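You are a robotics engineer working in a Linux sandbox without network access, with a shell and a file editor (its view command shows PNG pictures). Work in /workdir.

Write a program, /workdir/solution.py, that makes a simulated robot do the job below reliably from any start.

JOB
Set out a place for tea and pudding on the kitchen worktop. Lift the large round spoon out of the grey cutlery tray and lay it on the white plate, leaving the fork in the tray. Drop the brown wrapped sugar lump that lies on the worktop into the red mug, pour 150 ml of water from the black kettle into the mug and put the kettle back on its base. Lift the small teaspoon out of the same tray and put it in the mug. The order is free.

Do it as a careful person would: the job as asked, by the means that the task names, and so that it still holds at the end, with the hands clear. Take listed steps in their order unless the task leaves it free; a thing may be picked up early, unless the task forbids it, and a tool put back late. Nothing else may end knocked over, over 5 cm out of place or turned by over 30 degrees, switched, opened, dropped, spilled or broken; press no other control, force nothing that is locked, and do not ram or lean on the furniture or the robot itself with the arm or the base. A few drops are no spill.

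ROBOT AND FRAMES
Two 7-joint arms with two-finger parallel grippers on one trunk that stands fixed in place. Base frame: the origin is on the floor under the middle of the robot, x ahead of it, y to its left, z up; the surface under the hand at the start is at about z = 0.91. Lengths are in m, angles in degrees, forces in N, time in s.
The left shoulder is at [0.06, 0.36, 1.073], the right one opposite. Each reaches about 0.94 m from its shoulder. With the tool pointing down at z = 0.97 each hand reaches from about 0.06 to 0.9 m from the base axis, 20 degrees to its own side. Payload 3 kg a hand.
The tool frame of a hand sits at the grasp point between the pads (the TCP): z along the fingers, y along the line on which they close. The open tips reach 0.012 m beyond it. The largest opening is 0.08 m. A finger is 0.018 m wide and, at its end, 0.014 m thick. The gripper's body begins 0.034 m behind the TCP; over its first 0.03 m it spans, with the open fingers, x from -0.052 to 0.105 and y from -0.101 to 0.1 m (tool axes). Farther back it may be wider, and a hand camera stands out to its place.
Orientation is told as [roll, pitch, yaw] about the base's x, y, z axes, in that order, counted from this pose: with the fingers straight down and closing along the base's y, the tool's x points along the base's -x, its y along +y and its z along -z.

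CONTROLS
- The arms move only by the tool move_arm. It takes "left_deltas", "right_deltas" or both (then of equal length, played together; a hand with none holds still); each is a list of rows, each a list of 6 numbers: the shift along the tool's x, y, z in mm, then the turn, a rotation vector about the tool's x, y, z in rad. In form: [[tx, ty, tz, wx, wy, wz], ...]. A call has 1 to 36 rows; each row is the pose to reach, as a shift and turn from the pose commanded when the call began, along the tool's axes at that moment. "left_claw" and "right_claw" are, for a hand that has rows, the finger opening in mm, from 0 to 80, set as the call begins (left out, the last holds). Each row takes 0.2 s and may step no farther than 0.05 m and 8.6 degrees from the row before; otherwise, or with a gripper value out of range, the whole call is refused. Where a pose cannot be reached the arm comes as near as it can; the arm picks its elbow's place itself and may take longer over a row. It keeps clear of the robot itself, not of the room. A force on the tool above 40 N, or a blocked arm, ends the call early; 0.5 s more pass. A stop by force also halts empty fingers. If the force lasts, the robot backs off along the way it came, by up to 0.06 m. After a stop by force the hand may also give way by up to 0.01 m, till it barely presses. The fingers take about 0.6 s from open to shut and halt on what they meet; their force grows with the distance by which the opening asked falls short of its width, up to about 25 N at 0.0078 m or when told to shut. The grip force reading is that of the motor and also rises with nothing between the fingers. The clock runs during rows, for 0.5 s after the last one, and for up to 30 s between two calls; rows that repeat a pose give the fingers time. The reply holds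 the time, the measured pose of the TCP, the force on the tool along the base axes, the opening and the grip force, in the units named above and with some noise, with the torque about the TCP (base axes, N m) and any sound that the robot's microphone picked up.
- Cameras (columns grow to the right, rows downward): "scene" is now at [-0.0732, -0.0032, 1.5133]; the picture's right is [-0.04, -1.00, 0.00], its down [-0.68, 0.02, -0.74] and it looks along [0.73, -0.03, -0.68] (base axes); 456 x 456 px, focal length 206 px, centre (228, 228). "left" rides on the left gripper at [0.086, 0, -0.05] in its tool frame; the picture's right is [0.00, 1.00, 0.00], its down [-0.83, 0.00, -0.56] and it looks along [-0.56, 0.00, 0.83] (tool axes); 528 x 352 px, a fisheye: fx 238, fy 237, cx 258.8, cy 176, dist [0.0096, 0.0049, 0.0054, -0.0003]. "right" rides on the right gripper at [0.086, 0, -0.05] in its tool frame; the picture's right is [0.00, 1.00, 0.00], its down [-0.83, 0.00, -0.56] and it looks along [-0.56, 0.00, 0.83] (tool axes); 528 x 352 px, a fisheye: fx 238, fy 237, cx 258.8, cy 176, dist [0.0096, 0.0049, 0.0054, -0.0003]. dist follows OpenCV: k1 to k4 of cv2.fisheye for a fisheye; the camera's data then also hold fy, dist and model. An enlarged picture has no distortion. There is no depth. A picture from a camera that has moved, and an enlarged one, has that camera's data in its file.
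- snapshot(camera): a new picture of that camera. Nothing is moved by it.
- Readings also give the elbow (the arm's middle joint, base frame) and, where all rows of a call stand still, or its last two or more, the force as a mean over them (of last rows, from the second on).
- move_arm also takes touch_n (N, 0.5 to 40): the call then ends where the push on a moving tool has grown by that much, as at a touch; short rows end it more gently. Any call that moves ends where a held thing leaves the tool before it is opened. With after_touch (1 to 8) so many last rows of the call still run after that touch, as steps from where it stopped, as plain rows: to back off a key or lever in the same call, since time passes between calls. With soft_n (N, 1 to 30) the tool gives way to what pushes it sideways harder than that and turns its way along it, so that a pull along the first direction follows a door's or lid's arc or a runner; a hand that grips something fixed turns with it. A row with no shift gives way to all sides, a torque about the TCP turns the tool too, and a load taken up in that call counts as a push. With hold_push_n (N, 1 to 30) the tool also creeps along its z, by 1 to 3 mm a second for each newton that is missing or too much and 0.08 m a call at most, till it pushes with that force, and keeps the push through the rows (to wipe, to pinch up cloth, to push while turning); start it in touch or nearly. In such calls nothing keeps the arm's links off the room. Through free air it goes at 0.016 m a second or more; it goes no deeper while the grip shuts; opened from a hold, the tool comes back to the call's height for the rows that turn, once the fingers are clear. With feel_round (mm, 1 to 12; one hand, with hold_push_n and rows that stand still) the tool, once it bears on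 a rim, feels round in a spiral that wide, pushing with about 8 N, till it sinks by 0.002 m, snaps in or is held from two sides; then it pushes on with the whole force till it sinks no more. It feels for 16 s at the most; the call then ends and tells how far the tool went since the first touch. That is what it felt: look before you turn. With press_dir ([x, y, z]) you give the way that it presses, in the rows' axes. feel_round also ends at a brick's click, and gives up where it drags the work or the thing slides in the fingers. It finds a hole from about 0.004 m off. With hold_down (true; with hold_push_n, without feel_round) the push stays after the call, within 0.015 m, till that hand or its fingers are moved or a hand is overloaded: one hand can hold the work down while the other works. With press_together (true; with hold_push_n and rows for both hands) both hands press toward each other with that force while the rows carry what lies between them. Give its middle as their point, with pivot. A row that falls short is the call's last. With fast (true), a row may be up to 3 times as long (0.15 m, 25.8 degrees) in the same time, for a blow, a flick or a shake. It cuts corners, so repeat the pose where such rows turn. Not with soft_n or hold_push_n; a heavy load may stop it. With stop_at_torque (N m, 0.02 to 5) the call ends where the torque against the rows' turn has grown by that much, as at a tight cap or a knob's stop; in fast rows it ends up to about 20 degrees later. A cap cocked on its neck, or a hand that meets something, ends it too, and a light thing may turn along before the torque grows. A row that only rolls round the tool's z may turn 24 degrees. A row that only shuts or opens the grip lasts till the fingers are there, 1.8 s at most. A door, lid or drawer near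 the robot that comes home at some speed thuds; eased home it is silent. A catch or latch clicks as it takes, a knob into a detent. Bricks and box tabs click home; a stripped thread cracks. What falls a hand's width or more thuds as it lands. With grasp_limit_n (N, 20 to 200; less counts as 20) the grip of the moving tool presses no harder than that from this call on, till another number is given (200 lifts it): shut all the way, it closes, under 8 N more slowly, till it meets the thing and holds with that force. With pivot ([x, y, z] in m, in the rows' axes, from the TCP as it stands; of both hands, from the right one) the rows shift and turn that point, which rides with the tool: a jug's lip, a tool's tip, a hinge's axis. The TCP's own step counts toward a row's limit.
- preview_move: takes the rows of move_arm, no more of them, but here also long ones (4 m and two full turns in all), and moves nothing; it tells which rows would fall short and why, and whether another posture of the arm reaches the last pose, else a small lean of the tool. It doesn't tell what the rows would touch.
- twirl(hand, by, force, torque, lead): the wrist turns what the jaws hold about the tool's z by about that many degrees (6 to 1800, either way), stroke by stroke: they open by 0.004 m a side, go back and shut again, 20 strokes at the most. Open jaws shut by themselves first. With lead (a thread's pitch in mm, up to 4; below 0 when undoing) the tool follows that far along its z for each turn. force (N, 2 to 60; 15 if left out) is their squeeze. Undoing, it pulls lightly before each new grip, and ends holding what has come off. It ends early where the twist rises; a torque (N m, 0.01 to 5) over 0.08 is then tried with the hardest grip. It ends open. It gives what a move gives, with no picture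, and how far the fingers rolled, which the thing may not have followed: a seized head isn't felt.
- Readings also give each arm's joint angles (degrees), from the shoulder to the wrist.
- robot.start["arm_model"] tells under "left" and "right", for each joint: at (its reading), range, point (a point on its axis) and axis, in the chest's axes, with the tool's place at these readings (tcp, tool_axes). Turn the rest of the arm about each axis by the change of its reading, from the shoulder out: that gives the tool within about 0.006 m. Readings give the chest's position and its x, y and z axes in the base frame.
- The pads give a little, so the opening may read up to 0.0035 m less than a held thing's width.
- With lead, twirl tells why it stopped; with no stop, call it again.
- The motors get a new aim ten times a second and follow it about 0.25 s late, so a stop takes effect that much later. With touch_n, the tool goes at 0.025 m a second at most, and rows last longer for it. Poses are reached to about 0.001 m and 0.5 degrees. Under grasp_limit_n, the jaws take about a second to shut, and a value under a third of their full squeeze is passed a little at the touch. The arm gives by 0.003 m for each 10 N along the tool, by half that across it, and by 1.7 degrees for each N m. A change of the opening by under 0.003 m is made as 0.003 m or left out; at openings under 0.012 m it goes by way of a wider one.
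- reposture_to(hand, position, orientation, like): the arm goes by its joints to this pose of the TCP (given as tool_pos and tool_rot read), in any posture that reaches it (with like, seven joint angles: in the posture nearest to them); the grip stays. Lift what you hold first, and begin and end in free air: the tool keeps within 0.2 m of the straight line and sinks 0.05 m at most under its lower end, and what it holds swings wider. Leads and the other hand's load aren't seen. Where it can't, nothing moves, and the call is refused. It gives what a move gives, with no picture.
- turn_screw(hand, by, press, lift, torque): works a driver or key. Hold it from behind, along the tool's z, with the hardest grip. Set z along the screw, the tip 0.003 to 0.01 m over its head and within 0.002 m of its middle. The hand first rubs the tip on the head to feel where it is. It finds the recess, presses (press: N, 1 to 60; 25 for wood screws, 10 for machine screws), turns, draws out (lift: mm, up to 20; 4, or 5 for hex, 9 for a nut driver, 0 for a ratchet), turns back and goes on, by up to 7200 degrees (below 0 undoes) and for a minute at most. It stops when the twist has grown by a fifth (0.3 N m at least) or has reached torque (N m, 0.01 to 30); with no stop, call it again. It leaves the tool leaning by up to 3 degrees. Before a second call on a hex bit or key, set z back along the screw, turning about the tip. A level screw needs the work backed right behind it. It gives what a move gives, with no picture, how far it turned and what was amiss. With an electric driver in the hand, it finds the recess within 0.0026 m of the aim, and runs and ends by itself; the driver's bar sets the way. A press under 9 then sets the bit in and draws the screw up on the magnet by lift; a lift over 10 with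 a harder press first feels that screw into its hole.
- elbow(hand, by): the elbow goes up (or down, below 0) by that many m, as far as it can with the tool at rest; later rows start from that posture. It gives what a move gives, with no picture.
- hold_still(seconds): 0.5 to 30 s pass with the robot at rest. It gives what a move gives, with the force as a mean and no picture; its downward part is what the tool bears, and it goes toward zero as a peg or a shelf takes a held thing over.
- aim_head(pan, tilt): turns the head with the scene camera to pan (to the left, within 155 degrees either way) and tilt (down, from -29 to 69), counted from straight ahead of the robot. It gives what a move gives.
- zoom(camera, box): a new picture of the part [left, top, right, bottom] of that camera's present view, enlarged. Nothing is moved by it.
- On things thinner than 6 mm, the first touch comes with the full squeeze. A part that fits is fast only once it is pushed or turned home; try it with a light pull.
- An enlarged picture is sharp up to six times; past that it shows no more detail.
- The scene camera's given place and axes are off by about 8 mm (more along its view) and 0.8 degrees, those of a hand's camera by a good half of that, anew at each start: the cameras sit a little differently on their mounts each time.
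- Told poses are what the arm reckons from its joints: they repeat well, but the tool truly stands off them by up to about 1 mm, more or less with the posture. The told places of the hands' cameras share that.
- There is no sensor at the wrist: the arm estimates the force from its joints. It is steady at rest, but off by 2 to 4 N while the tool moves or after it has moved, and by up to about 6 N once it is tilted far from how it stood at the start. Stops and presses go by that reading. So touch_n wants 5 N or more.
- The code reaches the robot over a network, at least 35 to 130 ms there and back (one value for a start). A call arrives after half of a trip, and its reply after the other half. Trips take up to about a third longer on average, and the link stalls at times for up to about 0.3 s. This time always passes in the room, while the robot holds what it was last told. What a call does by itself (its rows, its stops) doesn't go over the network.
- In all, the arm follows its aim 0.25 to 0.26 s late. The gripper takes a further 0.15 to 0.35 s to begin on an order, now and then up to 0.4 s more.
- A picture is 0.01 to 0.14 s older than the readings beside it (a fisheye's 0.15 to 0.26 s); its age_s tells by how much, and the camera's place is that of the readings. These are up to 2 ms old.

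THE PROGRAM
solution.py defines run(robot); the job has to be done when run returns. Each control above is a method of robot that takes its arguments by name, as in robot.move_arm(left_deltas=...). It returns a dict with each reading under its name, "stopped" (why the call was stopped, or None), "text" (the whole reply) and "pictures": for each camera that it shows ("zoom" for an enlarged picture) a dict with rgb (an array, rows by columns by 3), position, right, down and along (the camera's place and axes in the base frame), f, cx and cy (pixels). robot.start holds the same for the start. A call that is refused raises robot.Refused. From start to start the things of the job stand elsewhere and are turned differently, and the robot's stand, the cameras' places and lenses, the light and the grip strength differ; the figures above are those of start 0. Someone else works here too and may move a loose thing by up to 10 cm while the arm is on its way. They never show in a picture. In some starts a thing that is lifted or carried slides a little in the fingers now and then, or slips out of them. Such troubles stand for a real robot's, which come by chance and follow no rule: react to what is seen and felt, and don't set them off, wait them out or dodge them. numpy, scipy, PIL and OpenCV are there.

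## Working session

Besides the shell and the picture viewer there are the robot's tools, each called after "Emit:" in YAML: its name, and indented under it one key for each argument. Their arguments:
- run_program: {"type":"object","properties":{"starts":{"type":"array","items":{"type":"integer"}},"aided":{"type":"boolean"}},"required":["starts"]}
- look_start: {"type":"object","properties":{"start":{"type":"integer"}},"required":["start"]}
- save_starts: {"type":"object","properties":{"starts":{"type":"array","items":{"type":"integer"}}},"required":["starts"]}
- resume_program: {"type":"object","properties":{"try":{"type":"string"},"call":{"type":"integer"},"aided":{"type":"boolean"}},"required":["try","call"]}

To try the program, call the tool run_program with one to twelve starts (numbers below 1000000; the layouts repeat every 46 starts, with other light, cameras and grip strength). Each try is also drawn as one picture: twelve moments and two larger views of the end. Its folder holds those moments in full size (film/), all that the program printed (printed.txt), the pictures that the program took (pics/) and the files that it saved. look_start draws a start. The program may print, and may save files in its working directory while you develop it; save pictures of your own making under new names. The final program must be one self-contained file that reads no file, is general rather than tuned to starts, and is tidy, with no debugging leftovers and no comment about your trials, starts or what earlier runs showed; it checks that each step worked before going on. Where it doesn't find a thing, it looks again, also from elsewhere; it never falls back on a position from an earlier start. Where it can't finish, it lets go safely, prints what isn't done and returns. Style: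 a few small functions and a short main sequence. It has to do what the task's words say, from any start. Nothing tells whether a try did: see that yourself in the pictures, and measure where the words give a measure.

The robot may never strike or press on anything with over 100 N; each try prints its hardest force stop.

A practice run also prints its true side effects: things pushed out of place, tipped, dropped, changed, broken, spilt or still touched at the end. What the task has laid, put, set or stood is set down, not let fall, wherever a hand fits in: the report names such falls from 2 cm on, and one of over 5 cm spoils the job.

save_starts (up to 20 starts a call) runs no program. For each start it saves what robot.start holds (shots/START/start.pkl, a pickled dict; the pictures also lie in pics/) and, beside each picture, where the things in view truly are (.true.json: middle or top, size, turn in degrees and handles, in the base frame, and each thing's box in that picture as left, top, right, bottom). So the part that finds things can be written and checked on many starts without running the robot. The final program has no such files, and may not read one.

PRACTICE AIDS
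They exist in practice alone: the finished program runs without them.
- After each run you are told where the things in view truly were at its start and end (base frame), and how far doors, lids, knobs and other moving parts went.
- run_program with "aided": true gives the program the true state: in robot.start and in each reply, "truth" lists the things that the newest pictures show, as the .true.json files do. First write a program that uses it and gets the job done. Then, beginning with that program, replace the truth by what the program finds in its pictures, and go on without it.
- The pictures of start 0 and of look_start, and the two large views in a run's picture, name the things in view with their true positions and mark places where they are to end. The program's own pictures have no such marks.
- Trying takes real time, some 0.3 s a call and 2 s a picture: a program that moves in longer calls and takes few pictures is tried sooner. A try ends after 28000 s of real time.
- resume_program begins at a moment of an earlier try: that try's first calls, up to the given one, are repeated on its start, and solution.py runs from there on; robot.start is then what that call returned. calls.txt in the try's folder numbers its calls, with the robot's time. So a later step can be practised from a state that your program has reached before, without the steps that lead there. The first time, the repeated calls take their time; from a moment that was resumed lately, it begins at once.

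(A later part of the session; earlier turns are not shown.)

```bash
cd /workdir && cat src/e_*.py
```

```text
# ---------------------------------------------------------------- the kettle (its x points to the handle)

VOLUME = 150                                     # ml
LIP = np.array([-0.06, 0, 0.196])                # where the water leaves
BAR = shift(0.1115, 0, 0.159)                    # the point of the handle at which it hangs in the shut fingers
HULL = np.concatenate([ring(radius, z)[0][::5] for radius, z in ((0.076, 0), (0.074, 0.075), (0.071, 0.15), (0.052, 0.208))]
                      + [[(-0.009, 0, 0.242), (0.056, -0.098, 0.022)]])
POUR_BOUNDS = [(0, 240), (-1, 1), (-0.15, 0.05), (-0.1, 0.1), (0, 0.06)]

# What is noted as the kettle is seized: the arm, its picture, the kettle's pose, the tool's pose in the kettle's frame,
# and the upward force on the empty hand.
Seized = namedtuple('Seized', 'arm picture stood grasp unloaded')


def on_handle(lean, aside, dip, flip):
    """The tool's pose on the upper bend of the handle, and its cost."""
    bend = shift(0.079, 0, 0.16) @ tool(180, lean) @ shift(z=-0.033) @ turn('x', aside) @ turn('y', dip)
    return bend @ turn('z', 180 * (flip > 0)) @ shift(z=-0.003), (aside / 150) ** 2 + (dip / 100) ** 2


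def on_knob(heading, lean, flip):
    return shift(-0.01, 0, 0.231) @ tool(heading, lean, 180 * (flip > 0)) @ shift(z=-0.003), ((lean - 55) / 70) ** 2


def hanging(aside):
    """The tool's pose with the fingers shut round the handle's bar."""
    return BAR @ tool(180 - aside, 90, 180) @ shift(z=0.0183)


def rocked(grasp):
    """The same once the kettle is tipped, and has sunk against the fingers."""
    return BAR @ turn('y', -13) @ inv(BAR) @ grasp


def reaching(aside):
    """The same before the fingers shut."""
    return shift(0.001, 0, -0.009) @ hanging(aside) @ shift(z=0.003)


def pouring(mug, heading, tilt, side=0):
    """The kettle's pose with its lip over the mug, or to one side of that."""
    back, up = np.interp(tilt, [45, 62], [0.05, 0.018]), np.interp(tilt, [45, 60, 70, 85], [0.12, 0.066, 0.039, 0.024])
    aside = 0.065 * np.sign(side) + 0.045 * side
    return shift(*spot(mug)) @ turn('z', heading) @ shift(back, aside, RIM + up) @ turn('y', -tilt) @ shift(*-LIP)


def swing(stand, over, bow):
    """The kettle's poses from above its stand to a tilted pose; it tilts late."""
    start, end = (spot(pose @ shift(*LIP)) for pose in (shift(z=0.05) @ stand, over))
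    change = wrap(heading_of(over) - heading_of(stand))
    return [frame(np.eye(3), start + (end - start) * share + np.stack(bow, -1) * np.sin(np.pi * share))
            @ turn('z', heading_of(stand) + change * share) @ turn('y', -45 * share ** 2) @ shift(*-LIP) for share in np.linspace(0, 1, 10)]


def pour_path(poses, stand, grasp, heading, side, *bow):
    """The tool's way from above the kettle's stand to a full pour. The camera has to face the side on which the mug shows."""
    way = [pose @ grasp for pose in swing(stand, pouring(poses['mug'], heading, 45), bow)]
    way += [pouring(poses['mug'], heading, tilt, side * out) @ rocked(grasp)
            for tilt, out in ((55, 0.01), (66, 1), (77, 0), (79, 1), (89, 0), (100, 0), (92, 1))]
    averted = np.maximum(np.sign(side) * grasp[..., 1, 2] - 0.15, 0)
    return Path(way, 2 * averted + (1 - np.abs(side)) / 5, {0: place(inv(grasp), HULL), 10: place(inv(rocked(grasp)), HULL)})


def lift_path(poses, stand, aside, *values):
    onward, start = pour_path(poses, stand, hanging(aside), *values), stand @ reaching(aside)
    return Path([start @ shift(z=-0.07), start] + onward.poses, onward.cost + (aside / 90) ** 2,
                {0: fingers(40), **{stop + 2: load for stop, load in onward.loads.items()}})


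def azimuth(poses):
    """Where the handle points, counted from the back wall round by the front."""
    return (heading_of(poses['kettle']) - heading_of(poses['room'])) % 360


def on_base(poses, azimuth):
    return shift(*spot(poses['kettle'])) @ turn('z', heading_of(poses['room']) + azimuth)


def find_kettle(kitchen):
    """Measures the standing kettle from two sides: where it was last seen, else all along the wall."""
    poses = kitchen.poses
    known = [spot(poses['kettle'])] if 'kettle' in poses else []
    for x, y, _ in [*known, *place(poses['room'], [(-0.18, y, 0) for y in (0.2, 0.4, 0.6)])]:
        pictures = [kitchen.view((x, y, SEAT + 0.13), sorted((0, 2 * wish)), (65, 85), (0.25, 0.32), wish) for wish in (-35, 35)]
        pose, score = locate_kettle(pictures, [(x, y, SEAT)])
        if score > MODELS['kettle'].least and apart(pose, shift(x, y)) < 0.115:
            poses['kettle'] = pose
            poses.setdefault('base', pose)
            return
    raise Failed('the kettle is nowhere to be seen')


def plan_stroke(kitchen, by, hold, bounds):
    """Gives the arm, its posture and the tool's poses that turn the kettle on its base by up to that much, and how far they do."""
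    poses = kitchen.poses

    def path(part, *values):
        grasp, cost = hold(*values)
        turning = [on_base(poses, azimuth(poses) + part * share) @ grasp for share in np.linspace(0, 1, 9)]
        return Path([turning[0] @ shift(z=-0.06), *turning, turning[-1] @ shift(z=-0.05)], cost + np.abs(by - part) / 300, {0: fingers(48)})

    values, q, arm = kitchen.choose('turn the kettle', path, [sorted((np.clip(by, -15, 15), by)), *bounds, (-1, 1)], ['kettle handle'])
    return arm, q, path(*values).poses[1:-1], values[0]


def stroke(kitchen, by):
    """Turns the kettle by its handle. Where that is out of reach, the lid's knob has to do; it slips unless it goes slowly."""
    try:
        pace, (arm, q, way, part) = 4, plan_stroke(kitchen, np.clip(by, -110, 110), on_handle, [(15, 75), (-65, 65), (-25, 25)])
    except Failed:
        pace, (arm, q, way, part) = 0.4, plan_stroke(kitchen, np.clip(by, -40, 40), on_knob, [(-180, 180), (30, 80)])
    arm.travel(q)
    arm.grip(48)
    arm.go(way[0], step=0.008, touch_n=12)
    if not 0.015 < arm.grip(0) < 0.035:
        raise Failed('the fingers missed the kettle')
    arm.go(*way[1:], step=0.008, swing=pace)
    kitchen.poses['kettle'] = on_base(kitchen.poses, azimuth(kitchen.poses) + part)
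    release(arm, 48, 0.05)


def turn_kettle(kitchen):
    """Turns the handle to where an arm can lift the kettle and pour."""
    poses = kitchen.poses
    find_kettle(kitchen)
    (wanted, *_), *_ = kitchen.choose('pour', lambda turned, *values: lift_path(poses, on_base(poses, turned), *values),
                                      [(90, 300), (-30, 30)] + POUR_BOUNDS, ['kettle'], 3)
    for _ in range(8):
        if abs(wanted - azimuth(poses)) < 7:
            return
        stroke(kitchen, wanted - azimuth(poses))
        find_kettle(kitchen)
    raise Failed('the kettle does not turn')


def in_hand(arm, picture, grasp):
    """The tool's pose in the frame of the tipped kettle, which rocks in the fingers."""
    pose = arm.pose @ shift(z=-0.0183) @ frame(grasp[:3, :3].T, (0, 0, 0)) @ inv(BAR)
    for reach, depth in (((0.002, 0.002, 0.004, 13, 1, 3), 0.005), ((0.002, 0.002, 0.002, 2, 0.5, 1), 0.002)):
        pose, score = fit([picture], 'kettle', pose, reach, depth, about=BAR, first=2000)
    if score < MODELS['kettle'].least / 2:
        raise Failed('the kettle does not hang in the fingers')
    return inv(pose) @ arm.pose


def near_base(kitchen, seized):
    """The pose of the kettle that hangs over its base, from how it looked there when it was seized."""
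    arm, before, stood, grasp, _ = seized
    picture, pose, points = kitchen.photo(arm.hand), arm.pose @ inv(grasp), before.skin(MODELS['kettle'], stood)
    points = points[points[:, 2] > 0.08]
    for blur, reach in ((2, (0.002, 0.002, 0.014, 14, 8, 4)), (0.5, (0.001, 0.001, 0.004, 2, 2, 1))):
        look, image = before.sample(before.detail(blur), place(stood[None], points)), picture.detail(blur)

        def likeness(poses):
            return -np.nanmean(np.sqrt(0.01 + (picture.sample(image, place(poses, points)) - look) ** 2 @ np.float32([1, 1, 1])), 1)

        pose, _ = adjust(likeness, pose, reach, BAR)
    return pose


def seize_kettle(kitchen):
    """Shuts the fingers round the handle of the standing kettle."""
    poses = kitchen.poses
    (aside, *_), q, arm = kitchen.choose('lift the kettle', lambda *values: lift_path(poses, poses['kettle'], *values),
                                         [(-30, 30)] + POUR_BOUNDS, ['kettle'])
    arm.travel(q)
    arm.grip(40)
    arm.go(poses['kettle'] @ reaching(aside), step=0.008, touch_n=12)
    unloaded = arm.read('contact_force')[2]
    if arm.grip(0) > 0.006:
        raise Failed('the fingers do not shut round the handle')
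    arm.go(poses['kettle'] @ shift(z=-0.005) @ hanging(aside), step=0.002)
    picture = kitchen.photo(arm.hand)
    stood, _ = fit([picture], 'kettle', poses['kettle'], (0.002, 0.002, 0, 8), 0.005, about=BAR)
    stood, _ = fit([picture], 'kettle', stood, (0.002, 0.002, 0.003, 2), about=BAR)
    return Seized(arm, picture, stood, inv(stood) @ arm.pose, unloaded)


def water(picture, mug):
    """How much (ml) the mug holds, from the height at which its inner wall turns bluish."""
    heights, eye = np.arange(0.006, 0.08, 0.0005), spot(picture.camera)
    wall = place(mug, ring(0.0346, 0)[0][:, None] + heights[:, None] * (0, 0, 1))
    mouth = wall + (eye - wall) * (TOP + RIM - wall[..., 2:]) / (eye[2] - wall[..., 2:])
    r, g, b = np.moveaxis(picture.sample(picture.rgb + 1, wall), -1, 0)
    shown = np.linalg.norm((mouth - spot(mug))[..., :2], axis=-1) < 0.033
    blue = np.where(shown & (g > 0.5 * np.nanpercentile(g[shown], 90)), np.log(b / r), np.nan)
    steps = np.clip(blue[:, :-6] - blue[:, 6:], -0.15, 0.15)
    counts = np.isfinite(steps).sum(0)
    steps = ndimage.gaussian_filter1d(np.nansum(steps, 0) / (counts + 4), 1)
    log('water', heights[steps.argmax() + 3] * 1000, steps.max(), counts[[10, 40, 80]])
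    if counts[heights[3:-3] > 0.03].min() < 4:
        raise Failed('the inside of the mug is hidden')
    return (heights[steps.argmax() + 3] - 0.007) * 3760 if steps.max() > 0.03 else 0


def gauge(kitchen, arm, grasp):
    """Reads the mug's level with the hand that holds the kettle beside it. Gives the grasp as it is now."""
    mug, picture = kitchen.poses['mug'], kitchen.photo(arm.hand)
    if not kitchen.stays(picture, 'mug'):
        raise Failed('the mug has been moved')
    close = kitchen.photo(arm.hand, place(mug, ring(0.05, RIM)[0]))
    mug, _ = fit([close], 'mug', mug, (0.008, 0.008))
    kitchen.volume = water(close, fit([close], 'mug', mug, (0.001, 0.001), depth=0.001)[0])
    return in_hand(arm, picture, grasp)


def pour(kitchen, arm, grasp, heading, side):
    """Pours in short dips and reads the level after each. The dips deepen till water comes, and grow shallow toward the end."""
    tipped = rocked(grasp)

    def aim(tilt, side=0):
        stray = place(tipped @ inv(grasp), [LIP])[0] - LIP
        return pouring(kitchen.poses['mug'], heading, tilt, side) @ shift(*-stray) @ tipped

    dry, dip, volumes = 71, 3.5, []              # a tilt at which no water comes, and how far a dip goes beyond it
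    while dry < 100 and len(volumes) < 30:
        arm.go(aim(dry - 5, side), step=0.012, swing=2.5)
        grasp = gauge(kitchen, arm, tipped)
        volumes.append(kitchen.volume)
        log('tilt', dry + dip, 'dip', dip, 'volume', kitchen.volume)
        if kitchen.volume > VOLUME - 4:
            return
        if kitchen.volume < volumes[0] + 5:
            dry += dip
        else:
            dose, wanted = volumes[-1] - volumes[-2], min(35, 0.65 * (VOLUME - kitchen.volume))
            dry, dip = dry + dose / 38, np.clip(dip + (wanted - dose) / 11, -2, 6.5)
        arm.go(aim(dry - 5), step=0.012, swing=2.5)
        arm.go(*[aim(dry + dip)] * 3, aim(dry - 5), step=0.012, swing=2.5, rest=5)
    raise Failed('the kettle is empty')


def set_kettle_down(kitchen, seized, seat):
    """Lowers the kettle onto its base until it stands there as it did before, and lets go."""
    arm = seized.arm
    for rise in (0, 0.02, 0.02):
        arm.move(shift(z=rise) @ arm.pose, step=0.004)
        for _ in range(2):
            arm.move(shift(z=0.015) @ seat @ inv(near_base(kitchen, seized)) @ arm.pose, step=0.005, swing=2)
        arm.move(shift(z=-0.02) @ arm.pose, step=0.002)
        kitchen.poses['kettle'] = near_base(kitchen, seized)
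        log('stands', spot(inv(seat) @ kitchen.poses['kettle']) * 1000, np.degrees(rotvec(seat, kitchen.poses['kettle'])))
        if np.linalg.norm(spot(kitchen.poses['kettle']) - spot(seat)) < 0.009:
            break
    arm.move(shift(z=-0.004) @ arm.pose)
    release(arm, 40, 0.07)


def serve(kitchen, arm, grasp, seat):
    """Carries the lifted kettle to the mug, pours, and comes back through the same postures."""
    def path(*values):
        return pour_path(kitchen.poses, seat, grasp, *values)

    values, *_ = kitchen.choose('carry the kettle on', path, POUR_BOUNDS, ['kettle'], busy=arm)
    way = path(*values).poses[:10]
    arm.go(*way, step=0.02, swing=3)
    posture = arm.q
    try:
        pour(kitchen, arm, grasp, *values[:2])
    finally:
        arm.go(way[-1], step=0.02, swing=3)
        arm.travel(posture)
        arm.go(*way[::-1], step=0.02, swing=3)


def pour_water(kitchen):
    poses = kitchen.poses
    fetch_mug(kitchen)
    turn_kettle(kitchen)
    kitchen.survey()
    if apart(poses['mug'], poses['goal']) > 0.05:
        raise Failed('the mug has been moved')
    seized = seize_kettle(kitchen)
    arm, seat = seized.arm, seized.stood
    if apart(seat, poses['base']) > 0.015:
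        seat = frame(seat[:3, :3], spot(poses['base']))
    del poses['kettle']
    try:
        arm.go(shift(z=0.055) @ arm.pose, step=0.004)
        hangs = near_base(kitchen, seized)
        log('weight', seized.unloaded, arm.read('contact_force')[2])
        if seized.unloaded - arm.read('contact_force')[2] < 3:
            raise Failed('the kettle does not hang in the fingers')
        seat = seat @ turn('z', heading_of(inv(seat) @ hangs))
        serve(kitchen, arm, inv(hangs) @ arm.pose, seat)
    finally:
        set_kettle_down(kitchen, seized, seat)


def water_poured(kitchen):
    """Tells whether the level last read was right, and the kettle stands on its base."""
    if kitchen.volume > VOLUME - 10:
        find_kettle(kitchen)
        return apart(kitchen.poses['kettle'], kitchen.poses['base']) < 0.02
```

```bash
cd /workdir && cat src/devtools.py dry.py
```

```text
# ================================================================ DEV ONLY
import re, sys, time, pickle; sys.path.insert(0,'/workdir')
import dev, geo
np.set_printoptions(suppress=True,precision=1,linewidth=220)
DEV={'T':{},'k':None,'n':0,'t0':time.time()}
def log(*a):
    if a[0]=='FORESEE':
        DEV['least']=min(DEV.get('least',1),a[4])
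        if a[5]>0.006 and a[4]>0.014: return
        a=(*a,[f.function for f in __import__('inspect').stack(0)[3:6]])
    k=DEV['k']; print('[%d %.0f %.0f]'%(DEV['n'],k.readings['t'] if k else 0,time.time()-DEV['t0']),*[round(float(x),3) if isinstance(x,(float,np.floating)) else x for x in a],file=LOG,flush=True)
LOG=open('log.txt','w'); STRAY=open('stray.txt','w'); CHEAT=False
_print=print
def print(*a,**o):
    if 'file' not in o: log('PRINT',*a)
    _print(*a,**o)
class Spy:
    def __init__(s,r): s.r=r; s.start=r.start; s.Refused=r.Refused; s.up(r.start)
    def up(s,r):
        if r.get('truth'):
            DEV['last']=r['truth']
            for t in r['truth']:
                old=DEV['T'].get(t['name'])
                if 'centre' in t: DEV['T'][t['name']]=t
                if old and 'centre' in t and 'centre' in old and t['name'] in ('mug','side plate','spoon tray','kettle base','fork','spoon','teaspoon','wrapped sugar lump') and np.linalg.norm(np.subtract(old['centre'],t['centre']))>.004:
                    w=[(r.get(h+'_width',1),np.linalg.norm(np.subtract(r.get(h+'_tool_pos',[9]*3),t['centre']))) for h in ('left','right')]
                    if not any(a<.025 and b<.1 for a,b in w): log('MOVED',t['name'],old['centre'],t['centre'],old.get('yaw'),t.get('yaw'),'tool at',min(b for a,b in w))
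            kk=dev.kettle_true(r['truth'])
            if kk is not None: DEV['kettle']=frame(kk[1],kk[0])
    def __getattr__(s,n):
        def f(**a):
            DEV['n']+=1
            if time.time()-DEV['t0']>3600: raise SystemExit('too slow')
            try: r=getattr(s.r,n)(**a)
            except s.r.Refused as e: log('REFUSED',n,e,a if n!='move_arm' else ''); raise
            s.up(r)
            if r.get('stopped') and 'touch_n' not in a: log('STOP',n,r['stopped'][:150])
            if n in ('reposture_to','move_arm') and hasattr(DEV['k'],'arms') and 'room' in DEV['k'].poses:
                h=a.get('hand') or ('left' if 'left_deltas' in a else 'right'); A=DEV['k'].arms[h=='right']; q=np.array(r[h+'_joint angles'])
                if n=='reposture_to': want=np.array(a['like'])
                else:
                    want=A.q
                    for d in a[h+'_deltas']: want=A.solve(A.pose@frame(Rotation.from_rotvec(d[3:]).as_matrix(),np.array(d[:3])/1000),want,3)[0]
                gap=A.clearance(q,A.load,['kettle','mug'])[0]
                if n=='move_arm' and not r.get('stopped'): _print(DEV['n'],h,'%.1f %.4f'%(np.linalg.norm(want-A.q),np.linalg.norm(A.balls(q)-A.balls(want),axis=1).max()),*A.q,*want.round(1),*q,file=STRAY,flush=True)
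                if np.linalg.norm(A.balls(q)-A.balls(want),axis=1).max()>.03 or gap<0.003 or (r.get('stopped') and 'touch_n' not in a): log('DEVIATES',n,h,'from',A.q,'want',want,'got',q,'gap',gap)
            for l in r.get('text','').split('\n'):
                if 'sound' in l.lower() or 'short' in l or (n in ('move_arm','reposture_to') and l.strip() and not re.match(r'(t:|left_|right_|chest|head pan|stops so far|(left|right) joints allow|stopped in row)',l)): log('TEXT',n,l[:200])
            return r
        return f
def true_pose(name):
    T=DEV['T']; name=name.split()[0]
    if name=='kettle' and T.get(name,{}).get('tilt',0)>1: return DEV.get('kettle')
    t=T.get({'sugar':'wrapped sugar lump','plate':'side plate','tray':'spoon tray'}.get(name,name))
    if t is None: return None
    p=shift(*t['centre'][:2],t['foot_top_z'][0])@turn('z',t['yaw'])
    return p@shift(-.0195) if name=='mug' else p@shift(-.029) if name=='kettle' else p@turn('z',-90) if name=='tray' else p
def off(name,pose):
    g=true_pose(name)
    if g is None: return ''
    d=inv(g)@pose; return 'err %s rot %s'%(spot(d)*1000,np.degrees(rotvec(np.eye(4),d)))
def wrap_(owner,name,after):
    old=owner[name] if isinstance(owner,dict) else getattr(owner,name)
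    def f(*a,**o):
        t=time.time(); r=old(*a,**o); after(r,time.time()-t,*a,**o); return r
    f.__name__=name
    if isinstance(owner,dict): owner[name]=f
    else: setattr(owner,name,f)
G=globals()
_init=Kitchen.__init__
RESUME=None
def init(k,robot):
    DEV['k']=k; k.readings={'t':0}
    if not RESUME: return _init(k,Spy(robot))
    import glob
    k.robot,k.readings,k.poses,k.volume,k.corrections=Spy(robot),dict(robot.start),{},0,{}
    for f in sorted(glob.glob('/workdir/runs/%s/d*.pkl'%RESUME[0])):
        d=pickle.load(open(f,'rb')); k.corrections[d['camera']]=d['raw'][1]
        if int(f.split('/d')[-1].split('_')[0])<=RESUME[1]: P=d['poses']
    k.poses.update(P)
    l,r=k.arms=[Arm(k.robot,h,k.poses,k.readings) for h in ('left','right')]; l.other,r.other=r,l
Kitchen.__init__=init
_gr=Kitchen.get_ready
def get_ready(k):
    if RESUME: return True
    r=_gr(k); log('ready'); return r
Kitchen.get_ready=get_ready
_scan=scan
def scan(*a): r=_scan(*a); DEV['scan']=DEV.get('scan',[])+[round(float(r[1]),2)]; return r
_fit=fit
def fit(*a,**o): r=_fit(*a,**o); DEV['fit']=round(float(r[1]),2); return r
_P=Picture.__init__
def P_init(s,data,correction=np.eye(4)): _P(s,data,correction); s.raw=({a:b for a,b in data.items()},correction)
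Picture.__init__=P_init
def dump(pic,what,**more):
    k=DEV['k']; T={n:true_pose(n) for n in ('mug','sugar','plate','tray','spoon','teaspoon','fork','kettle')}
    pickle.dump(dict(raw=pic.raw,what=what,true=T,seen=[t['name'] for t in DEV.get('last',[])],poses=dict(k.poses),tools={a.hand:a.pose for a in k.arms},**more),open('d%03d_%s.pkl'%(DEV['n'],what),'wb'))
wrap_(Kitchen,'photo',lambda r,t,k,c,*a:dump(r,sys._getframe(2).f_code.co_name,camera=c))
_sees=Kitchen.sees
def sees(k,p,n,*a,**o):
    r=_sees(k,p,n,*a,**o); log('sees',n,r,DEV.pop('scan',None),off(n,k.poses[n]) if r else '')
    if CHEAT and true_pose(n) is not None: k.poses[n]=true_pose(n); return True
    return r
Kitchen.sees=sees
wrap_(Kitchen,'survey',lambda r,t,k:log('survey',DEV.pop('scan',None),*[n+' '+(off(n,k.poses[n])[4:].split(' rot')[0] if n in k.poses else 'NONE') for n in ('plate','tray','sugar','mug','kettle')]))
def cheat(r,t,k):
    for n in ('plate','tray','sugar','mug','kettle'):
        if CHEAT and true_pose(n) is not None: k.poses[n]=true_pose(n)
wrap_(Kitchen,'survey',cheat)
wrap_(Arm,'plan',lambda r,t,*a,**o:DEV.setdefault('merits',[]).append(round(float(r[0]),2)))
def _ch(r,t,k,task,*a,**o):
    m=DEV.pop('merits')
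    if max(m)<1.2 or 'view' not in task: log('choose',task,r[2].hand,m,r[0].round(2).tolist(),'%.0fs'%t)
wrap_(Kitchen,'choose',_ch)
wrap_(Arm,'grip',lambda r,t,a,o:o or log('grip',a.hand,r))
wrap_(Arm,'touch',lambda r,t,a,p:log('touch',r,'short by',(spot(a.pose)-spot(p))*1000,'z',spot(a.pose)[2]))
wrap_(G,'find_kettle',lambda r,t,k:log('kettle',DEV['fit'],off('kettle',k.poses['kettle']),'z',spot(k.poses['kettle'])[2],'base',DEV['T'].get('kettle base',{}).get('centre'),'true',spot(DEV.get('kettle',np.eye(4)))*1000))
def _ih(r,t,arm,p,g,*a):
    k=DEV.get('kettle'); s=''
    if k is not None: s='true tilt %s'%np.degrees([np.arctan2(k[2,0],k[2,2]),np.arcsin(k[2,1])])
    if k is not None and true_pose('mug') is not None: s+=' lip %s'%((place(k,[LIP])[0]-spot(true_pose('mug')))*1000)
    b=DEV['T'].get('kettle base',{}).get('centre')
    if k is not None and b and np.linalg.norm(spot(k)-b)<.1: s+=' on base %s'%((spot(k)-b)*1000)
    log('in hand',DEV['fit'],'tcp',spot(r)*1000,'dir',np.degrees([np.arctan2(r[1,2],-r[0,2]),np.arcsin(r[2,2]),np.arcsin(r[2,1])]),off('kettle',arm.pose@inv(r)),s)
wrap_(G,'in_hand',_ih)
_stays=Kitchen.stays
def stays(k,p,n):
    DEV.pop('scan',None); r=_stays(k,p,n); sc=DEV.pop('scan',[DEV['fit'],-1]); log('stays',n,r,max(sc[:len(sc)//2]),max(sc[len(sc)//2:])); return r
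Kitchen.stays=stays
wrap_(G,'attempt',lambda r,t,k,s,c:log('=== DONE' if r else '=== FAILED',s.__name__,'real %.0fs'%t))
def _nb(r,t,k,z):
    T=DEV.get('kettle'); s=''
    if T is not None:
        s='true tilt %s'%np.degrees([np.arctan2(T[2,0],T[2,2]),np.arcsin(T[2,1])]); b=DEV['T'].get('kettle base',{}).get('centre')
        if b: s+=' on base %s'%((spot(T)-b)*1000)
    log('near base',off('kettle',r),s,'force',z.arm.read('contact_force'))
wrap_(G,'near_base',_nb)
wrap_(G,'seize_kettle',lambda r,t,k:log('seized',DEV['fit'],off('kettle',r.stood)))
exec(open('tst.py').read().split("if __name__")[0])
import sys, traceback
exec(open('src/f_main.py').read())
def log(*a): pass
class Fake:
    Refused=KeyError
    def __init__(s,k): s.k=k; s.n=0; s.dist=0; s.worst=1; s.w=0
    def put(s,A,q):
        P=A.forward(q); h=A.hand
        return {'stopped':None,'text':'',f'{h}_joint angles':q,f'{h}_tool_pos':spot(P),f'{h}_tool_rot':Rotation.from_matrix((P@tool(0))[:3,:3]).as_euler('xyz',degrees=True)}
    def reposture_to(s,hand,position,orientation,like):
        A=s.k.arms[hand=='right']; s.n+=1; s.dist+=np.abs(A.q-like).max()
        s.worst=min(s.worst,A.clearance(np.linspace(A.q,like,20),A.load)[0].min()); return s.put(A,np.array(like))
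    def move_arm(s,**a):
        h='left' if 'left_deltas' in a else 'right'; A=s.k.arms[h=='right']; q=A.q
        for d in a[h+'_deltas']:
            q,m=A.solve(A.pose@frame(Rotation.from_rotvec(d[3:]).as_matrix(),np.array(d[:3])/1000),q,5)
            g=A.clearance(q,A.load,['kettle','mug'])[0]
            if g<0: g=(distance(A.poses,A.balls(q)[3:],['kettle','mug'])-A.radii[3:]).min() if g>-.02 else g
            if m>.003 or g<0:
                n=sys._getframe(3).f_code.co_name; BAD[n]=(round(max(BAD.get(n,(0,1))[0],float(m)),3),round(min(BAD.get(n,(0,1))[1],float(g)),3))
        if VERB and sys._getframe(3).f_code.co_name in ('aim','pour_water','serve','set_kettle_down'): _print(sys._getframe(3).f_code.co_name,len(a[h+'_deltas']),q.round(),'miss %.3f gap %.3f'%(m,g))
        r=s.put(A,q); r[h+'_contact_force']=[0,0,-12*(sys._getframe(3).f_code.co_name=='pour_water')]
        if h+'_claw' in a:
            c=a[h+'_claw']; r[h+'_width']=c/1000 if c else {'stroke':.022,'seize_kettle':0}.get(sys._getframe(2).f_code.co_name,.01)
        return r
def sees(k,p,name,near=None,reach=0): return True
Kitchen.sees=sees; Kitchen.stays=sees
class Pic:
    features={'brown':0,'red':0}; rgb=1
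    def sample(s,f,p):
        if f==1: return np.ones(p.shape)
        r=np.ones(p.shape[:-1]); n=sys._getframe(1).f_code.co_name
        if n=='teaspoon_in_mug' and K_.tea is not None:
            i=int((K_.tea-heading_of(K_.poses['mug']))%360//2); r=np.roll(np.r_[np.zeros((6,3)),r[6:]],i-3,0)
        return r
Kitchen.photo=lambda *a:Pic()
def survey(k):
    for a in k.arms: a.park()
Kitchen.survey=survey
fit=lambda p,n,pose,*a,**o:(pose,1)
def in_hand(arm,p,g,slide=0):
    if sys._getframe(1).f_code.co_name=='pour_water': return BAR@turn('z',YAW)@inv(BAR)@g
    return rocked(K_.g) if sys._getframe(1).f_code.co_name=='gauge' else g
locate_kettle=lambda p,pts:(K_.poses['kettle'],1)
def near_base(k,z): return z.arm.pose@inv(BAR@turn('z',YAW)@inv(BAR)@z.grasp) if sys._getframe(1).f_code.co_name=='pour_water' or spot(z.arm.pose@inv(z.grasp))[2]>SEAT+.004 else sys._getframe(1).f_locals['seat']
def sugar_in_mug(k): k.find('mug'); return 'sugar' not in k.poses
_pour=pour
def pour(k,arm,g,*a): k.g=g; _pour(k,arm,g,*a)
water=lambda *a: min(150,K_.volume+30*(sys._getframe(2).f_locals['dry']>88))
_rel=release
def release(arm,*a):
    n=sys._getframe(1).f_code.co_name
    if n=='stand_teaspoon': K_.tea=np.degrees(np.arctan2(-arm.pose[1,2],-arm.pose[0,2]))
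    if n=='lay_spoon': K_.laid=1
    _rel(arm,*a)
locate=lambda *a:(K_.poses['plate'],K_.laid)
def log(*a):
    fr=sys._getframe(); names=[]
    while fr: names.append(fr.f_code.co_name); fr=fr.f_back
    who=[n for n in names if n not in ('log','swerve','stretch','move','go','touch')][0]
    if a[0]=='swerve': OUT.append('SWERVE:%s:%.3f>%.3f'%(who,a[2],a[3]))
    if a[0]=='FORESEE' and a[5]<.006: OUT.append('cut:%s'%who)
    if a[0]=='FORESEE' and a[4]<.016:
        A=K_.arms[a[1]=='right']; B=A.balls(sys._getframe(1).f_locals['postures']); m=(A.link>1)&(A.link<6)
        g={n:(distance(A.poses,B,[x for x in BULK if x!=n and not n.startswith(x)])-A.radii)[:,m] for n in BULK if n!='kettle handle'}; n=min(g,key=lambda n:g[n].min())
        k=(who,n.split()[-1],int(g[n].min(0).argmin()+3)); NEAR[k]=round(min(NEAR.get(k,1),float(a[4])),3)
_ch=Kitchen.choose
def choose(k,*a,**o):
    M[:]=[]; r=_ch(k,*a,**o); n=a[0].replace('the ','').replace('handle ','').replace(' kettle','').replace(' ','_')
    if max(M)<1.25 or len(M)>2 or n in('pour','turn','lift'): OUT.append(f"{n}:{r[2].hand[0]}{max(M):.2f}{'+'*((len(M)-1)//2)}")
    return r
M=[]; _pl=Arm.plan
def plan(*a,**o): r=_pl(*a,**o); M.append(r[0]); return r
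Arm.plan=plan
Kitchen.choose=choose
_rt=Arm.route; RT=[]
def route(A,g,sh):
    t=time.time()
    try: r=_rt(A,g,sh)
    except Failed:
        OUT.append(f'ROUTE {A.hand} {A.q.round().tolist()} {g.round().tolist()} {np.array(A.clearance(np.array([A.q,g]),A.load)).round(3).tolist()}'); raise
    RT.append(time.time()-t); return r
Arm.route=route
_print=print
def print(*a,**o): OUT.append('<<'+' '.join(map(str,a))+'>>')
STEPS[1]=(drop_sugar,sugar_in_mug)
STEPS=eval(sys.argv[2]) if len(sys.argv)>2 else STEPS
import os; VERB=os.environ.get('VERB')
for s in eval(sys.argv[1]):
    OUT=[]; BAD={}; NEAR={}; RT[:]=[0]; t=time.time(); L,R,K=setup(s,True); P=L.poses; del P['base']
    K_=k=Kitchen.__new__(Kitchen); k.arms=[L,R]; k.poses=P; k.readings=L.readings; k.robot=Fake(k); k.tea=None; k.volume=0; k.laid=0; YAW=float(os.environ.get('YAW',RNG.uniform(-8,8)))
    for A in (L,R): A.robot=k.robot; del A.go, A.travel; A.note(k.robot.put(A,A.rest))
    _K=Kitchen; Kitchen=type('K',(),{'__new__':lambda c,r:k,'find':_K.find,'survey':survey,'get_ready':lambda k:True,'park':survey})
    try: run(None)
    except Exception: OUT.append(traceback.format_exc()[-600:])
    Kitchen=_K
    _print('goal',spot(inv(P['room'])@P.get('goal',np.eye(4))).round(3),'off',apart(P['mug'],P.get('home',P['mug'])).round(3),s,*dict.fromkeys(OUT),BAD or '',NEAR or '',f'| yaw {YAW:.0f} legs {k.robot.n} {k.robot.dist:.0f} worst {k.robot.worst:.3f} {time.time()-t:.0f}s route {sum(RT):.0f} max {max(RT):.1f}',flush=True)
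```

```bash
cd /workdir && cat src/b_*.py src/c_*.py
```

```text
# ---------------------------------------------------------------- shapes: points with outward normals

def joined(*shapes):
    return tuple(np.concatenate(parts) for parts in zip(*shapes))


def moved(pose, shape):
    return place(pose, shape[0]), shape[1] @ pose[:3, :3].T


def edge(a, b, normal, count=8):
    share = (np.arange(count)[:, None] + 0.5) / count
    return np.array(a) + np.subtract(b, a) * share, np.tile(np.array(normal, float), (count, 1))


def ring(radius, z, side=1):
    normals = turn('z', np.arange(0, 360, 8))[:, :3, 0]
    return normals * radius + (0, 0, z), normals * side


def oblong(x, y, z):
    sides = joined(edge((x, -y, z), (x, y, z), (1, 0, 0)), edge((-x, y, z), (x, y, z), (0, 1, 0)))
    return joined(sides, moved(turn('z', 180), sides))


def curve(knots, spacing=2.5):
    """A smooth line through (x, z) knots given in mm, with its outside on the right."""
    way = np.cumsum(np.linalg.norm(np.diff(knots, axis=0, prepend=knots[:1]), axis=1))
    line, steps = PchipInterpolator(way, knots), np.arange(0, way[-1], spacing)
    (x, z), (dx, dz) = line(steps).T / 1000, line(steps, 1).T
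    return np.stack([x, 0 * x, z], -1), np.stack([dz, 0 * x, -dx], -1) / np.hypot(dx, dz)[:, None]


def lathe(x, profile):
    outline = curve(profile)
    return joined(*[moved(shift(x / 1000) @ pose, outline) for pose in turn('z', np.arange(0, 360, 4))])


def tube(radius, knots):
    line, across = curve(knots)
    normals = [np.cos(angle) * across + (0, np.sin(angle), 0) for angle in np.radians(np.arange(0, 360, 4))]
    return joined(*[(line + radius / 1000 * normal, normal) for normal in normals])


def cutlery(end, neck, head):
    """The outline of a piece of cutlery that lies along x, from the places (m) of its handle's end and neck, and its head."""
    sides = [edge((end, side * 0.0056, 0), (neck, side * 0.0037, 0), (0, side, 0), 10) for side in (-1, 1)]
    return moved(shift(z=0.004), joined(head, *sides, edge((end, -0.004, 0), (end, 0.004, 0), (-1, 0, 0), 6)))


def bowl(middle, length, width):
    around, radii = turn('z', np.arange(-150, 151, 12))[:, :3, 0], np.array([length / 2, width / 2, 1])
    return around * radii + (middle, 0, 0), around / radii / np.linalg.norm(around / radii, axis=1)[:, None]


TINES = joined(*[edge((a, side * b, 0), (c, side * d, 0), (x, side * y, 0), 4) for side in (-1, 1) for a, b, c, d, x, y in (
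    (0.031, 0.004, 0.044, 0.0113, -0.5, 0.87), (0.045, 0.0115, 0.085, 0.0108, 0, 1), (0.059, 0, 0.059, 0.009, 1, 0))])

JUG = joined(lathe(0, [(74.3, 20), (71.9, 75), (68.5, 136), (61, 166), (52.3, 189), (41.4, 203.4)]),
             lathe(0, [(40.7, 205.8), (42.7, 207.8), (40, 210.3), (30, 212.9), (17, 215.2), (0, 217.9)]))
KNOB = lathe(-10, [(4.9, 219), (4.9, 223.9), (10.2, 227.7), (11.9, 231.2), (8, 235.4), (0, 236.2)])
HANDLE = tube(10.8, [(52, 193.7), (80, 193), (98.3, 187), (109.8, 173), (112, 156), (117.7, 90), (114.7, 66.5), (102, 52), (80, 40)])

# How a thing looks: the feature that is higher inside its outline than outside, the shape, whether that is a
# solid's surface or a fixed outline, how far (m) to both sides it is read, and the least score that counts as seen.
Model = namedtuple('Model', 'feature shape solid depth least')
MODELS = {
    'pads': Model('dark', joined(*[edge((0.009, side * 0.048, -0.0052), end, normal) for side in (-1, 1) for end, normal in (
        ((0.009, side * 0.048, 0.011), (0, side, 0)), ((-0.009, side * 0.048, -0.0052), (0, 0, -1)))]), False, 0.002, 0.6),
    'room': Model('dark', joined(edge((0, 0.01, TOP), (0, 0.75, TOP), (1, 0, 0), 40),
                                 edge((-0.58, 0, TOP), (-0.02, 0, TOP), (0, -1, 0), 40),
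                                 edge((-0.61, 0.01, TOP - 0.03), (-0.61, 0.9, TOP - 0.03), (-1, 0, -1), 20)), False, 0.008, 0.2),
    'tray': Model('light', oblong(0.115, 0.1075, 0.03), False, 0.008, 0.4),
    'plate': Model('light', ring(0.094, 0.021), False, 0.006, 0.55),
    'mug': Model('red', joined(ring(0.0356, RIM, -1), ring(0.0397, RIM), *[
        edge((0.047, side * 0.006, 0.07), (0.075, side * 0.006, 0.06), (0, side, 0)) for side in (-1, 1)]), False, 0.003, 0.38),
    'mug body': Model('red', lathe(0, [(30, 0), (39, 4), (39, 50), (39, 90)]), True, 0.012, 0.3),
    'mug inside': Model('light', ring(0.0356, RIM), False, 0.003, 0.4),
    'sugar': Model('brown', oblong(0.017, 0.011, 0.009), False, 0.005, 0.45),
    'spoon': Model('colour', cutlery(-0.094, 0.035, bowl(0.0655, 0.061, 0.037)), False, 0.003, 0.68),
    'teaspoon': Model('colour', cutlery(-0.0635, 0.025, bowl(0.046, 0.042, 0.025)), False, 0.003, 0.74),
    'fork': Model('colour', cutlery(-0.094, 0.031, TINES), False, 0.003, 0.68),
    'kettle': Model('colour', joined(JUG, KNOB, HANDLE), True, 0.002, 0.5),
    'kettle body': Model('dark', JUG, True, 0.006, 0.3),
}


# ---------------------------------------------------------------- pictures

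class Picture:
    """A picture with its camera, and the colour features that tell the things apart."""

    def __init__(self, data, correction=np.eye(4)):
        axes = Rotation.from_matrix(np.transpose([data['right'], data['down'], data['along']])).as_matrix()
        self.camera = frame(axes, data['position']) @ correction
        self.focus, self.centre = np.float32([data['f'], data.get('fy', data['f'])]), np.float32([data['cx'], data['cy']])
        self.dist = np.float32([*data['dist'][::-1], 1]) if data.get('model') == 'fisheye' else None
        self.rgb = cv2.GaussianBlur(np.float32(data['rgb']), (0, 0), 0.7)
        r, g, b = np.moveaxis(np.log(self.rgb + 12), -1, 0)
        red, yellow = (tint - np.median(tint[g < 5]) for tint in (r - g, g - b))
        brown = np.clip(12 * np.minimum(red - 0.06, yellow), 0, 2) * (ndimage.maximum_filter(red, 7) < 0.6)
        self.features = {'light': 2 * g, 'dark': -3 * g, 'red': np.clip(4 * red - 0.8, 0, 2), 'brown': brown,
                         'colour': np.stack([3 * g, 12 * (r - b), 12 * (g - b)], -1)}

    def project(self, points):
        x, y, z = np.tensordot(np.float32(self.camera[:3, :3]), np.float32(points - spot(self.camera)), (0, -1))
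        aside = np.sqrt(x * x + y * y) + 1e-9
        angle = np.arctan2(aside, z)
        radius = np.tan(np.minimum(angle, 1.5)) if self.dist is None else angle * np.polyval(self.dist, angle ** 2)
        return np.stack([centre + focus * radius / aside * way for centre, focus, way in zip(self.centre, self.focus, (x, y))], -1)

    def sample(self, image, points):
        """The image's values at a table of points of the room; NaN out of view."""
        return cv2.remap(image, self.project(points), None, cv2.INTER_LINEAR, borderValue=(np.nan,) * 4)

    def detail(self, blur):
        colour = self.features['colour'] * np.float32([1, 0.5, 0.5])
        return cv2.GaussianBlur(colour, (0, 0), blur) - cv2.GaussianBlur(colour, (0, 0), 5 + 2.5 * blur)

    def hide(self, feature, points):
        cv2.fillPoly(self.features[feature], [np.int32(self.project(points))], (np.nan,) * 3)

    def outline(self, model, pose):
        """A model's outline; for a solid, the points at which the camera's rays graze it."""
        points, normals = model.shape
        if not model.solid:
            return points, normals
        rays = points - spot(inv(pose) @ self.camera)
        away = np.linalg.norm(rays, axis=1)
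        grazing = np.flatnonzero(np.abs((rays * normals).sum(1)) < 0.035 * away)
        pixels = self.project(place(pose, points[grazing]))
        kept = grazing[np.unique(pixels // (np.ptp(pixels, axis=0).max() / 90), axis=0, return_index=True)[1]]
        return points[kept], normals[kept] * away[kept, None] * 1000 / self.focus[0]

    def skin(self, model, pose):
        """Evenly spread points of a solid's near side, with a fringe round its outline."""
        edge, outward = self.outline(model, pose)
        points = np.vstack([model.shape[0], edge + 0.002 * outward, edge + 0.004 * outward])
        points = points[np.argsort(np.linalg.norm(points - spot(inv(pose) @ self.camera), axis=1))]
        return points[np.unique(self.project(place(pose, points)) // 3, axis=0, return_index=True)[1]]

    def contrast(self, feature, outline, poses, depth):
        """For each pose of an outline, how clearly (up to 1) the feature drops across it."""
        points, normals = outline
        offsets = np.array([1, 0.4, 0.15])[:, None, None] * depth * normals
        inner, outer = (self.sample(self.features[feature], place(poses, (points + side * offsets).reshape(-1, 3))) for side in (-1, 1))
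        step = inner - outer if inner.ndim == 2 else np.sqrt((inner - outer) ** 2 @ np.float32([1, 1, 1]))
        return np.nan_to_num(step / (0.7 + np.abs(step))).mean(1)


def varied(values):
    """Poses from rows of a shift along x, y, z (m) and turns about z, y, x (degrees)."""
    return frame(Rotation.from_euler('ZYX', values[:, 3:], degrees=True).as_matrix(), values[:, :3])


def adjust(score, pose, reach, about=np.eye(4), first=600, rounds=22):
    """The pose within reach (as for varied, about a point of the thing) that scores best, and its score."""
    reach = np.pad(np.array(reach, float), (0, 6 - len(reach)))
    values, merit = search(lambda values: score(pose @ about @ varied(values) @ inv(about)), -reach, reach, 150, rounds, first)
    return pose @ about @ varied(values[None])[0] @ inv(about), merit


def fit(pictures, name, pose, reach, depth=None, **options):
    """Adjusts a model's pose until its outline matches the pictures."""
    model = MODELS[name]
    outlines = [picture.outline(model, pose) for picture in pictures]

    def score(poses):
        return np.mean([picture.contrast(model.feature, outline, poses, depth or model.depth)
                        for picture, outline in zip(pictures, outlines)], 0)

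    return adjust(score, pose, reach, **options)


def best(findings):
    return max(findings, key=lambda found: found[1])


def scan(picture, name, pose, reach, step):
    """Tries a flat outline at every step within reach (x, y) of a pose and at every turn, on a view from above.
    Gives the pose whose outline runs best along the picture's edges, and a score that is 1 at best."""
    model = MODELS[name]
    points, normals = model.shape
    margin = int(np.linalg.norm(points[:, :2], axis=1).max() / step) + 2
    nx, ny = (int(side / step) for side in reach)
    x, y = np.mgrid[-nx - margin:nx + margin + 1, -ny - margin:ny + margin + 1] * step
    plan = picture.sample(picture.features[model.feature], place(pose, np.stack([x, y, 0 * x + np.median(points[:, 2])], -1)))
    slope = sum(unit * ndimage.gaussian_filter(np.atleast_3d(plan), (1, 1, 0), order) for unit, order in ((1, (1, 0, 0)), (1j, (0, 1, 0))))
    power = plan.ndim - 1                        # the slopes of a colour are squared, since their sign tells nothing
    field = np.nan_to_num((-slope) ** power).sum(-1)
    field = np.complex64(field / (np.abs(field) + 0.1 ** power))
    found = []
    for angle in np.linspace(0, 360, 4 * margin, endpoint=False):
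        spots, across = moved(turn('z', angle), model.shape)
        cells, weights = np.int32(np.round(spots[:, :2] / step)) + margin, np.complex64((across @ (1, -1j, 0)) ** power)
        scores = sum(field[i:i + 2 * nx + 1, j:j + 2 * ny + 1] * weight for (i, j), weight in zip(cells, weights)).real / len(cells)
        i, j = np.unravel_index(scores.argmax(), scores.shape)
        found.append((scores[i, j], (i - nx) * step, (j - ny) * step, angle))
    merit, x, y, angle = max(found)
    return pose @ shift(x, y) @ turn('z', angle), merit


def correction(data, name, pose, reach):
    """How a camera truly sits on its mount, from where it shows a model whose pose is known."""
    picture = Picture(data)
    seen, _ = fit([picture], name, pose, reach, about=inv(pose) @ picture.camera, first=4000)
    return inv(picture.camera) @ pose @ inv(seen) @ picture.camera


# ---------------------------------------------------------------- the kitchen as the robot knows it

CAMERA = shift(0.086, 0, -0.05) @ turn('y', -26)         # a hand's camera in the tool frame; z is the middle of its free view
SEAT = 0.926                                             # height of the kettle's underside on its base
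LEVELS = dict.fromkeys(('spoon', 'teaspoon'), (0.913, 0.921, 0.93, 0.94))


def apart(a, b):
    return np.linalg.norm((spot(a) - spot(b))[..., :2], axis=-1)


def viewing(point, heading, lean, spin, away):
    """The tool's pose at which its camera looks at a point."""
    return shift(*point) @ tool(heading, lean, spin) @ shift(z=-away) @ inv(CAMERA)


def locate(picture, name, point, reach):
    """Where a close picture shows a thing near a point, and how clearly."""
    pose, score = best(scan(picture, name, shift(*point[:2], z), (reach, reach), 0.0015) for z in LEVELS.get(name, [TOP]))
    if name == 'spoon' and MODELS[name].least < score < scan(picture, 'fork', pose, (0.01, 0.01), 0.0015)[1]:
        picture.hide('colour', place(pose @ shift(0.06), ring(0.035, 0)[0]))
        return locate(picture, name, point, reach)
    rise = 0.004 * (name in LEVELS)
    return fit([picture], name, shift(z=rise) @ pose, (0.003, 0.003, 1.25 * rise, 5))[0], score


def locate_kettle(pictures, points):
    """Where pictures show the standing kettle near one of the points, and how clearly."""
    rough = [fit(pictures, 'kettle body', shift(x, y, SEAT), (0.12, 0.12), depth=0.012)[0] for x, y, _ in points]
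    body, _ = best(fit(pictures, 'kettle body', pose, (0.025, 0.025), first=100) for pose in rough)
    turned = [fit(pictures, 'kettle', pose, (0.025, 0.025, 0, 5), first=200, rounds=7) for pose in body @ turn('z', np.arange(0, 360, 10))]
    likeliest = sorted(turned, key=lambda found: found[1])[-5:]
    return best(fit(pictures, 'kettle', pose, (0.008, 0.008, 0, 6), first=200, rounds=14) for pose, _ in likeliest)


class Kitchen:
    """Keeps the poses of the room and the things up to date from pictures, and picks the arm for a move."""

    def __init__(self, robot):
        self.robot, self.readings, self.poses = robot, dict(robot.start), {'head': np.eye(4)}
        self.volume = 0                          # of the water in the mug (ml)
        left, right = self.arms = [Arm(robot, hand, self.poses, self.readings) for hand in ('left', 'right')]
        left.other, right.other = right, left
        self.corrections = {'scene': np.eye(4)}
        for arm in self.arms:
            self.corrections[arm.hand] = correction(robot.start['pictures'][arm.hand], 'pads', arm.pose, (0.012, 0.012, 0.014, 1.5))

    def get_ready(self):
        """Finds the room, sends the arms to rest and sets the head's camera true. Tells whether it has."""
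        hands = [self.photo(arm.hand) for arm in self.arms]
        room, _ = fit([self.photo('scene')], 'room', shift(1), (0.4, 0.8, 0, 70), depth=0.066, first=20000)
        room, _ = fit(hands, 'room', room, (0.07, 0.07, 0, 4), depth=0.03)
        self.poses['room'], score = fit(hands, 'room', room, (0.015, 0.015, 0, 1.5))
        if score < MODELS['room'].least:
            raise Failed('the worktop is not seen')
        for arm in self.arms:
            arm.clear_out()
        self.corrections['scene'] = correction(self.snapshot('scene'), 'room', self.poses['room'], (0, 0, 0, 2, 2, 2))
        return True

    def snapshot(self, camera):
        self.readings.update(self.robot.hold_still(seconds=0.5))
        return self.robot.snapshot(camera=camera)['pictures'][camera]

    def photo(self, camera, points=None):
        """A picture taken at rest; with points, enlarged to the part that shows them."""
        picture = Picture(self.snapshot(camera), self.corrections[camera])
        if points is None:
            return picture
        pixels, size = picture.project(points), picture.rgb.shape[1::-1]
        box = np.clip([pixels.min(0) - 8, pixels.max(0) + 8], [(0, 0), (30, 30)], [np.subtract(size, 30), size])
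        return Picture(self.robot.zoom(camera=camera, box=box.ravel().astype(int).tolist())['pictures']['zoom'], self.corrections[camera])

    def park(self):
        for arm in self.arms:
            arm.park()

    def survey(self):
        """Parks the arms and finds the things roughly, with the head. A closer measure is kept as long as it agrees."""
        self.park()
        room = self.poses['room']
        picture = self.photo('scene', place(room, [(x, y, z) for x in (-0.61, 0) for y in (0, 0.85) for z in (TOP, TOP + 0.2)]))
        middle, reach = room @ shift(-0.3, 0.45, TOP), (0.3, 0.45)
        found = {name: scan(picture, name, middle, reach, 0.0025) for name in ('plate', 'tray', 'sugar')}
        found['mug'] = scan(picture, 'mug inside', fit([picture], 'mug body', middle, reach, first=6000)[0], (0.08, 0.08), 0.003)
        if 'kettle' not in self.poses:
            found['kettle'] = locate_kettle([picture], place(room, [(x, y, 0) for x in (-0.45, -0.21) for y in (0.15, 0.35, 0.55, 0.75)]))
        for name, (pose, score) in found.items():
            if score > MODELS[name].least and (name not in self.poses or apart(pose, self.poses[name]) > 0.025):
                self.poses[name] = pose

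    def sees(self, picture, name, near=None, reach=0.13):
        """Measures a thing in a close picture, near a point or its last place. Tells whether it is there."""
        pose, score = locate(picture, name, spot(self.poses[name]) if near is None else near, reach)
        if score > MODELS[name].least:
            self.poses[name] = pose
        return score > MODELS[name].least

    def stays(self, picture, name):
        """Tells whether a thing is still in its place. It may be partly hidden, and glare may wash the sugar's colour out."""
        if name == 'mug' and spot(picture.camera)[2] < TOP + RIM + 0.06:
            return fit([picture], 'mug body', self.poses[name], (0.005, 0.005), 0.005)[1] > 0.37
        slack = 0.016 if name == 'sugar' else 0.009
        here, anywhere = (locate(picture, name, spot(self.poses[name]), reach)[1] for reach in (slack, 0.12))
        return here > max(0.15, anywhere - 0.15) or name == 'sugar' and anywhere < MODELS[name].least

    def choose(self, task, path, bounds, but=(), effort=2, busy=None):
        """Plans a family of paths for both arms, or onward for the busy one, and tries harder while the best is poor.
        Gives its values, its first posture and its arm."""
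        plans = []
        for more in (1, 2, 4):
            plans += [(arm, *arm.plan(path, bounds, arm is busy, but, effort * more)) for arm in ([busy] if busy else self.arms)]
            arm, merit, values, q = best(plans)
            if merit > 1.2:
                break
        if merit < 0:
            raise Failed(f'no arm can {task}')
        return values, q, arm

    def view(self, point, headings=(-180, 180), leans=(0, 30), aways=(0.2, 0.26), wish=0):
        """Brings a hand's camera before a point, looking as nearly along the wished heading as it can. Gives its picture."""
        ahead = heading_of(self.poses['room'])

        def path(heading, lean, spin, away):
            return Path([viewing(point, ahead + heading, lean, spin, away)], lean / 500 + np.abs(heading - wish) * (wish != 0) / 200)

        _, q, arm = self.choose('get a view', path, [headings, leans, (-180, 180), aways], effort=0.6)
        arm.travel(q)
        return self.photo(arm.hand)

    def find(self, name, hint=None):
        """Looks closely at where a thing (or the one that hints at it) was last seen, then all over the worktop. Gives the picture."""
        known = [spot(self.poses[thing]) for thing in (name, hint) if thing in self.poses]
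        sweep = place(self.poses['room'], [(x, y, TOP) for x in (-0.49, -0.3) for y in (0.14, 0.38, 0.62)])
        for point in [*known, *sweep]:
            try:
                picture = self.view(point + (0, 0, 0.07 * (name == 'mug')))
            except Failed:
                continue
            if self.sees(picture, name, point, 0.15):
                if hint in self.poses:
                    self.sees(picture, hint, reach=0.022)
                return picture
        raise Failed(f'the {name} is nowhere to be seen')
```

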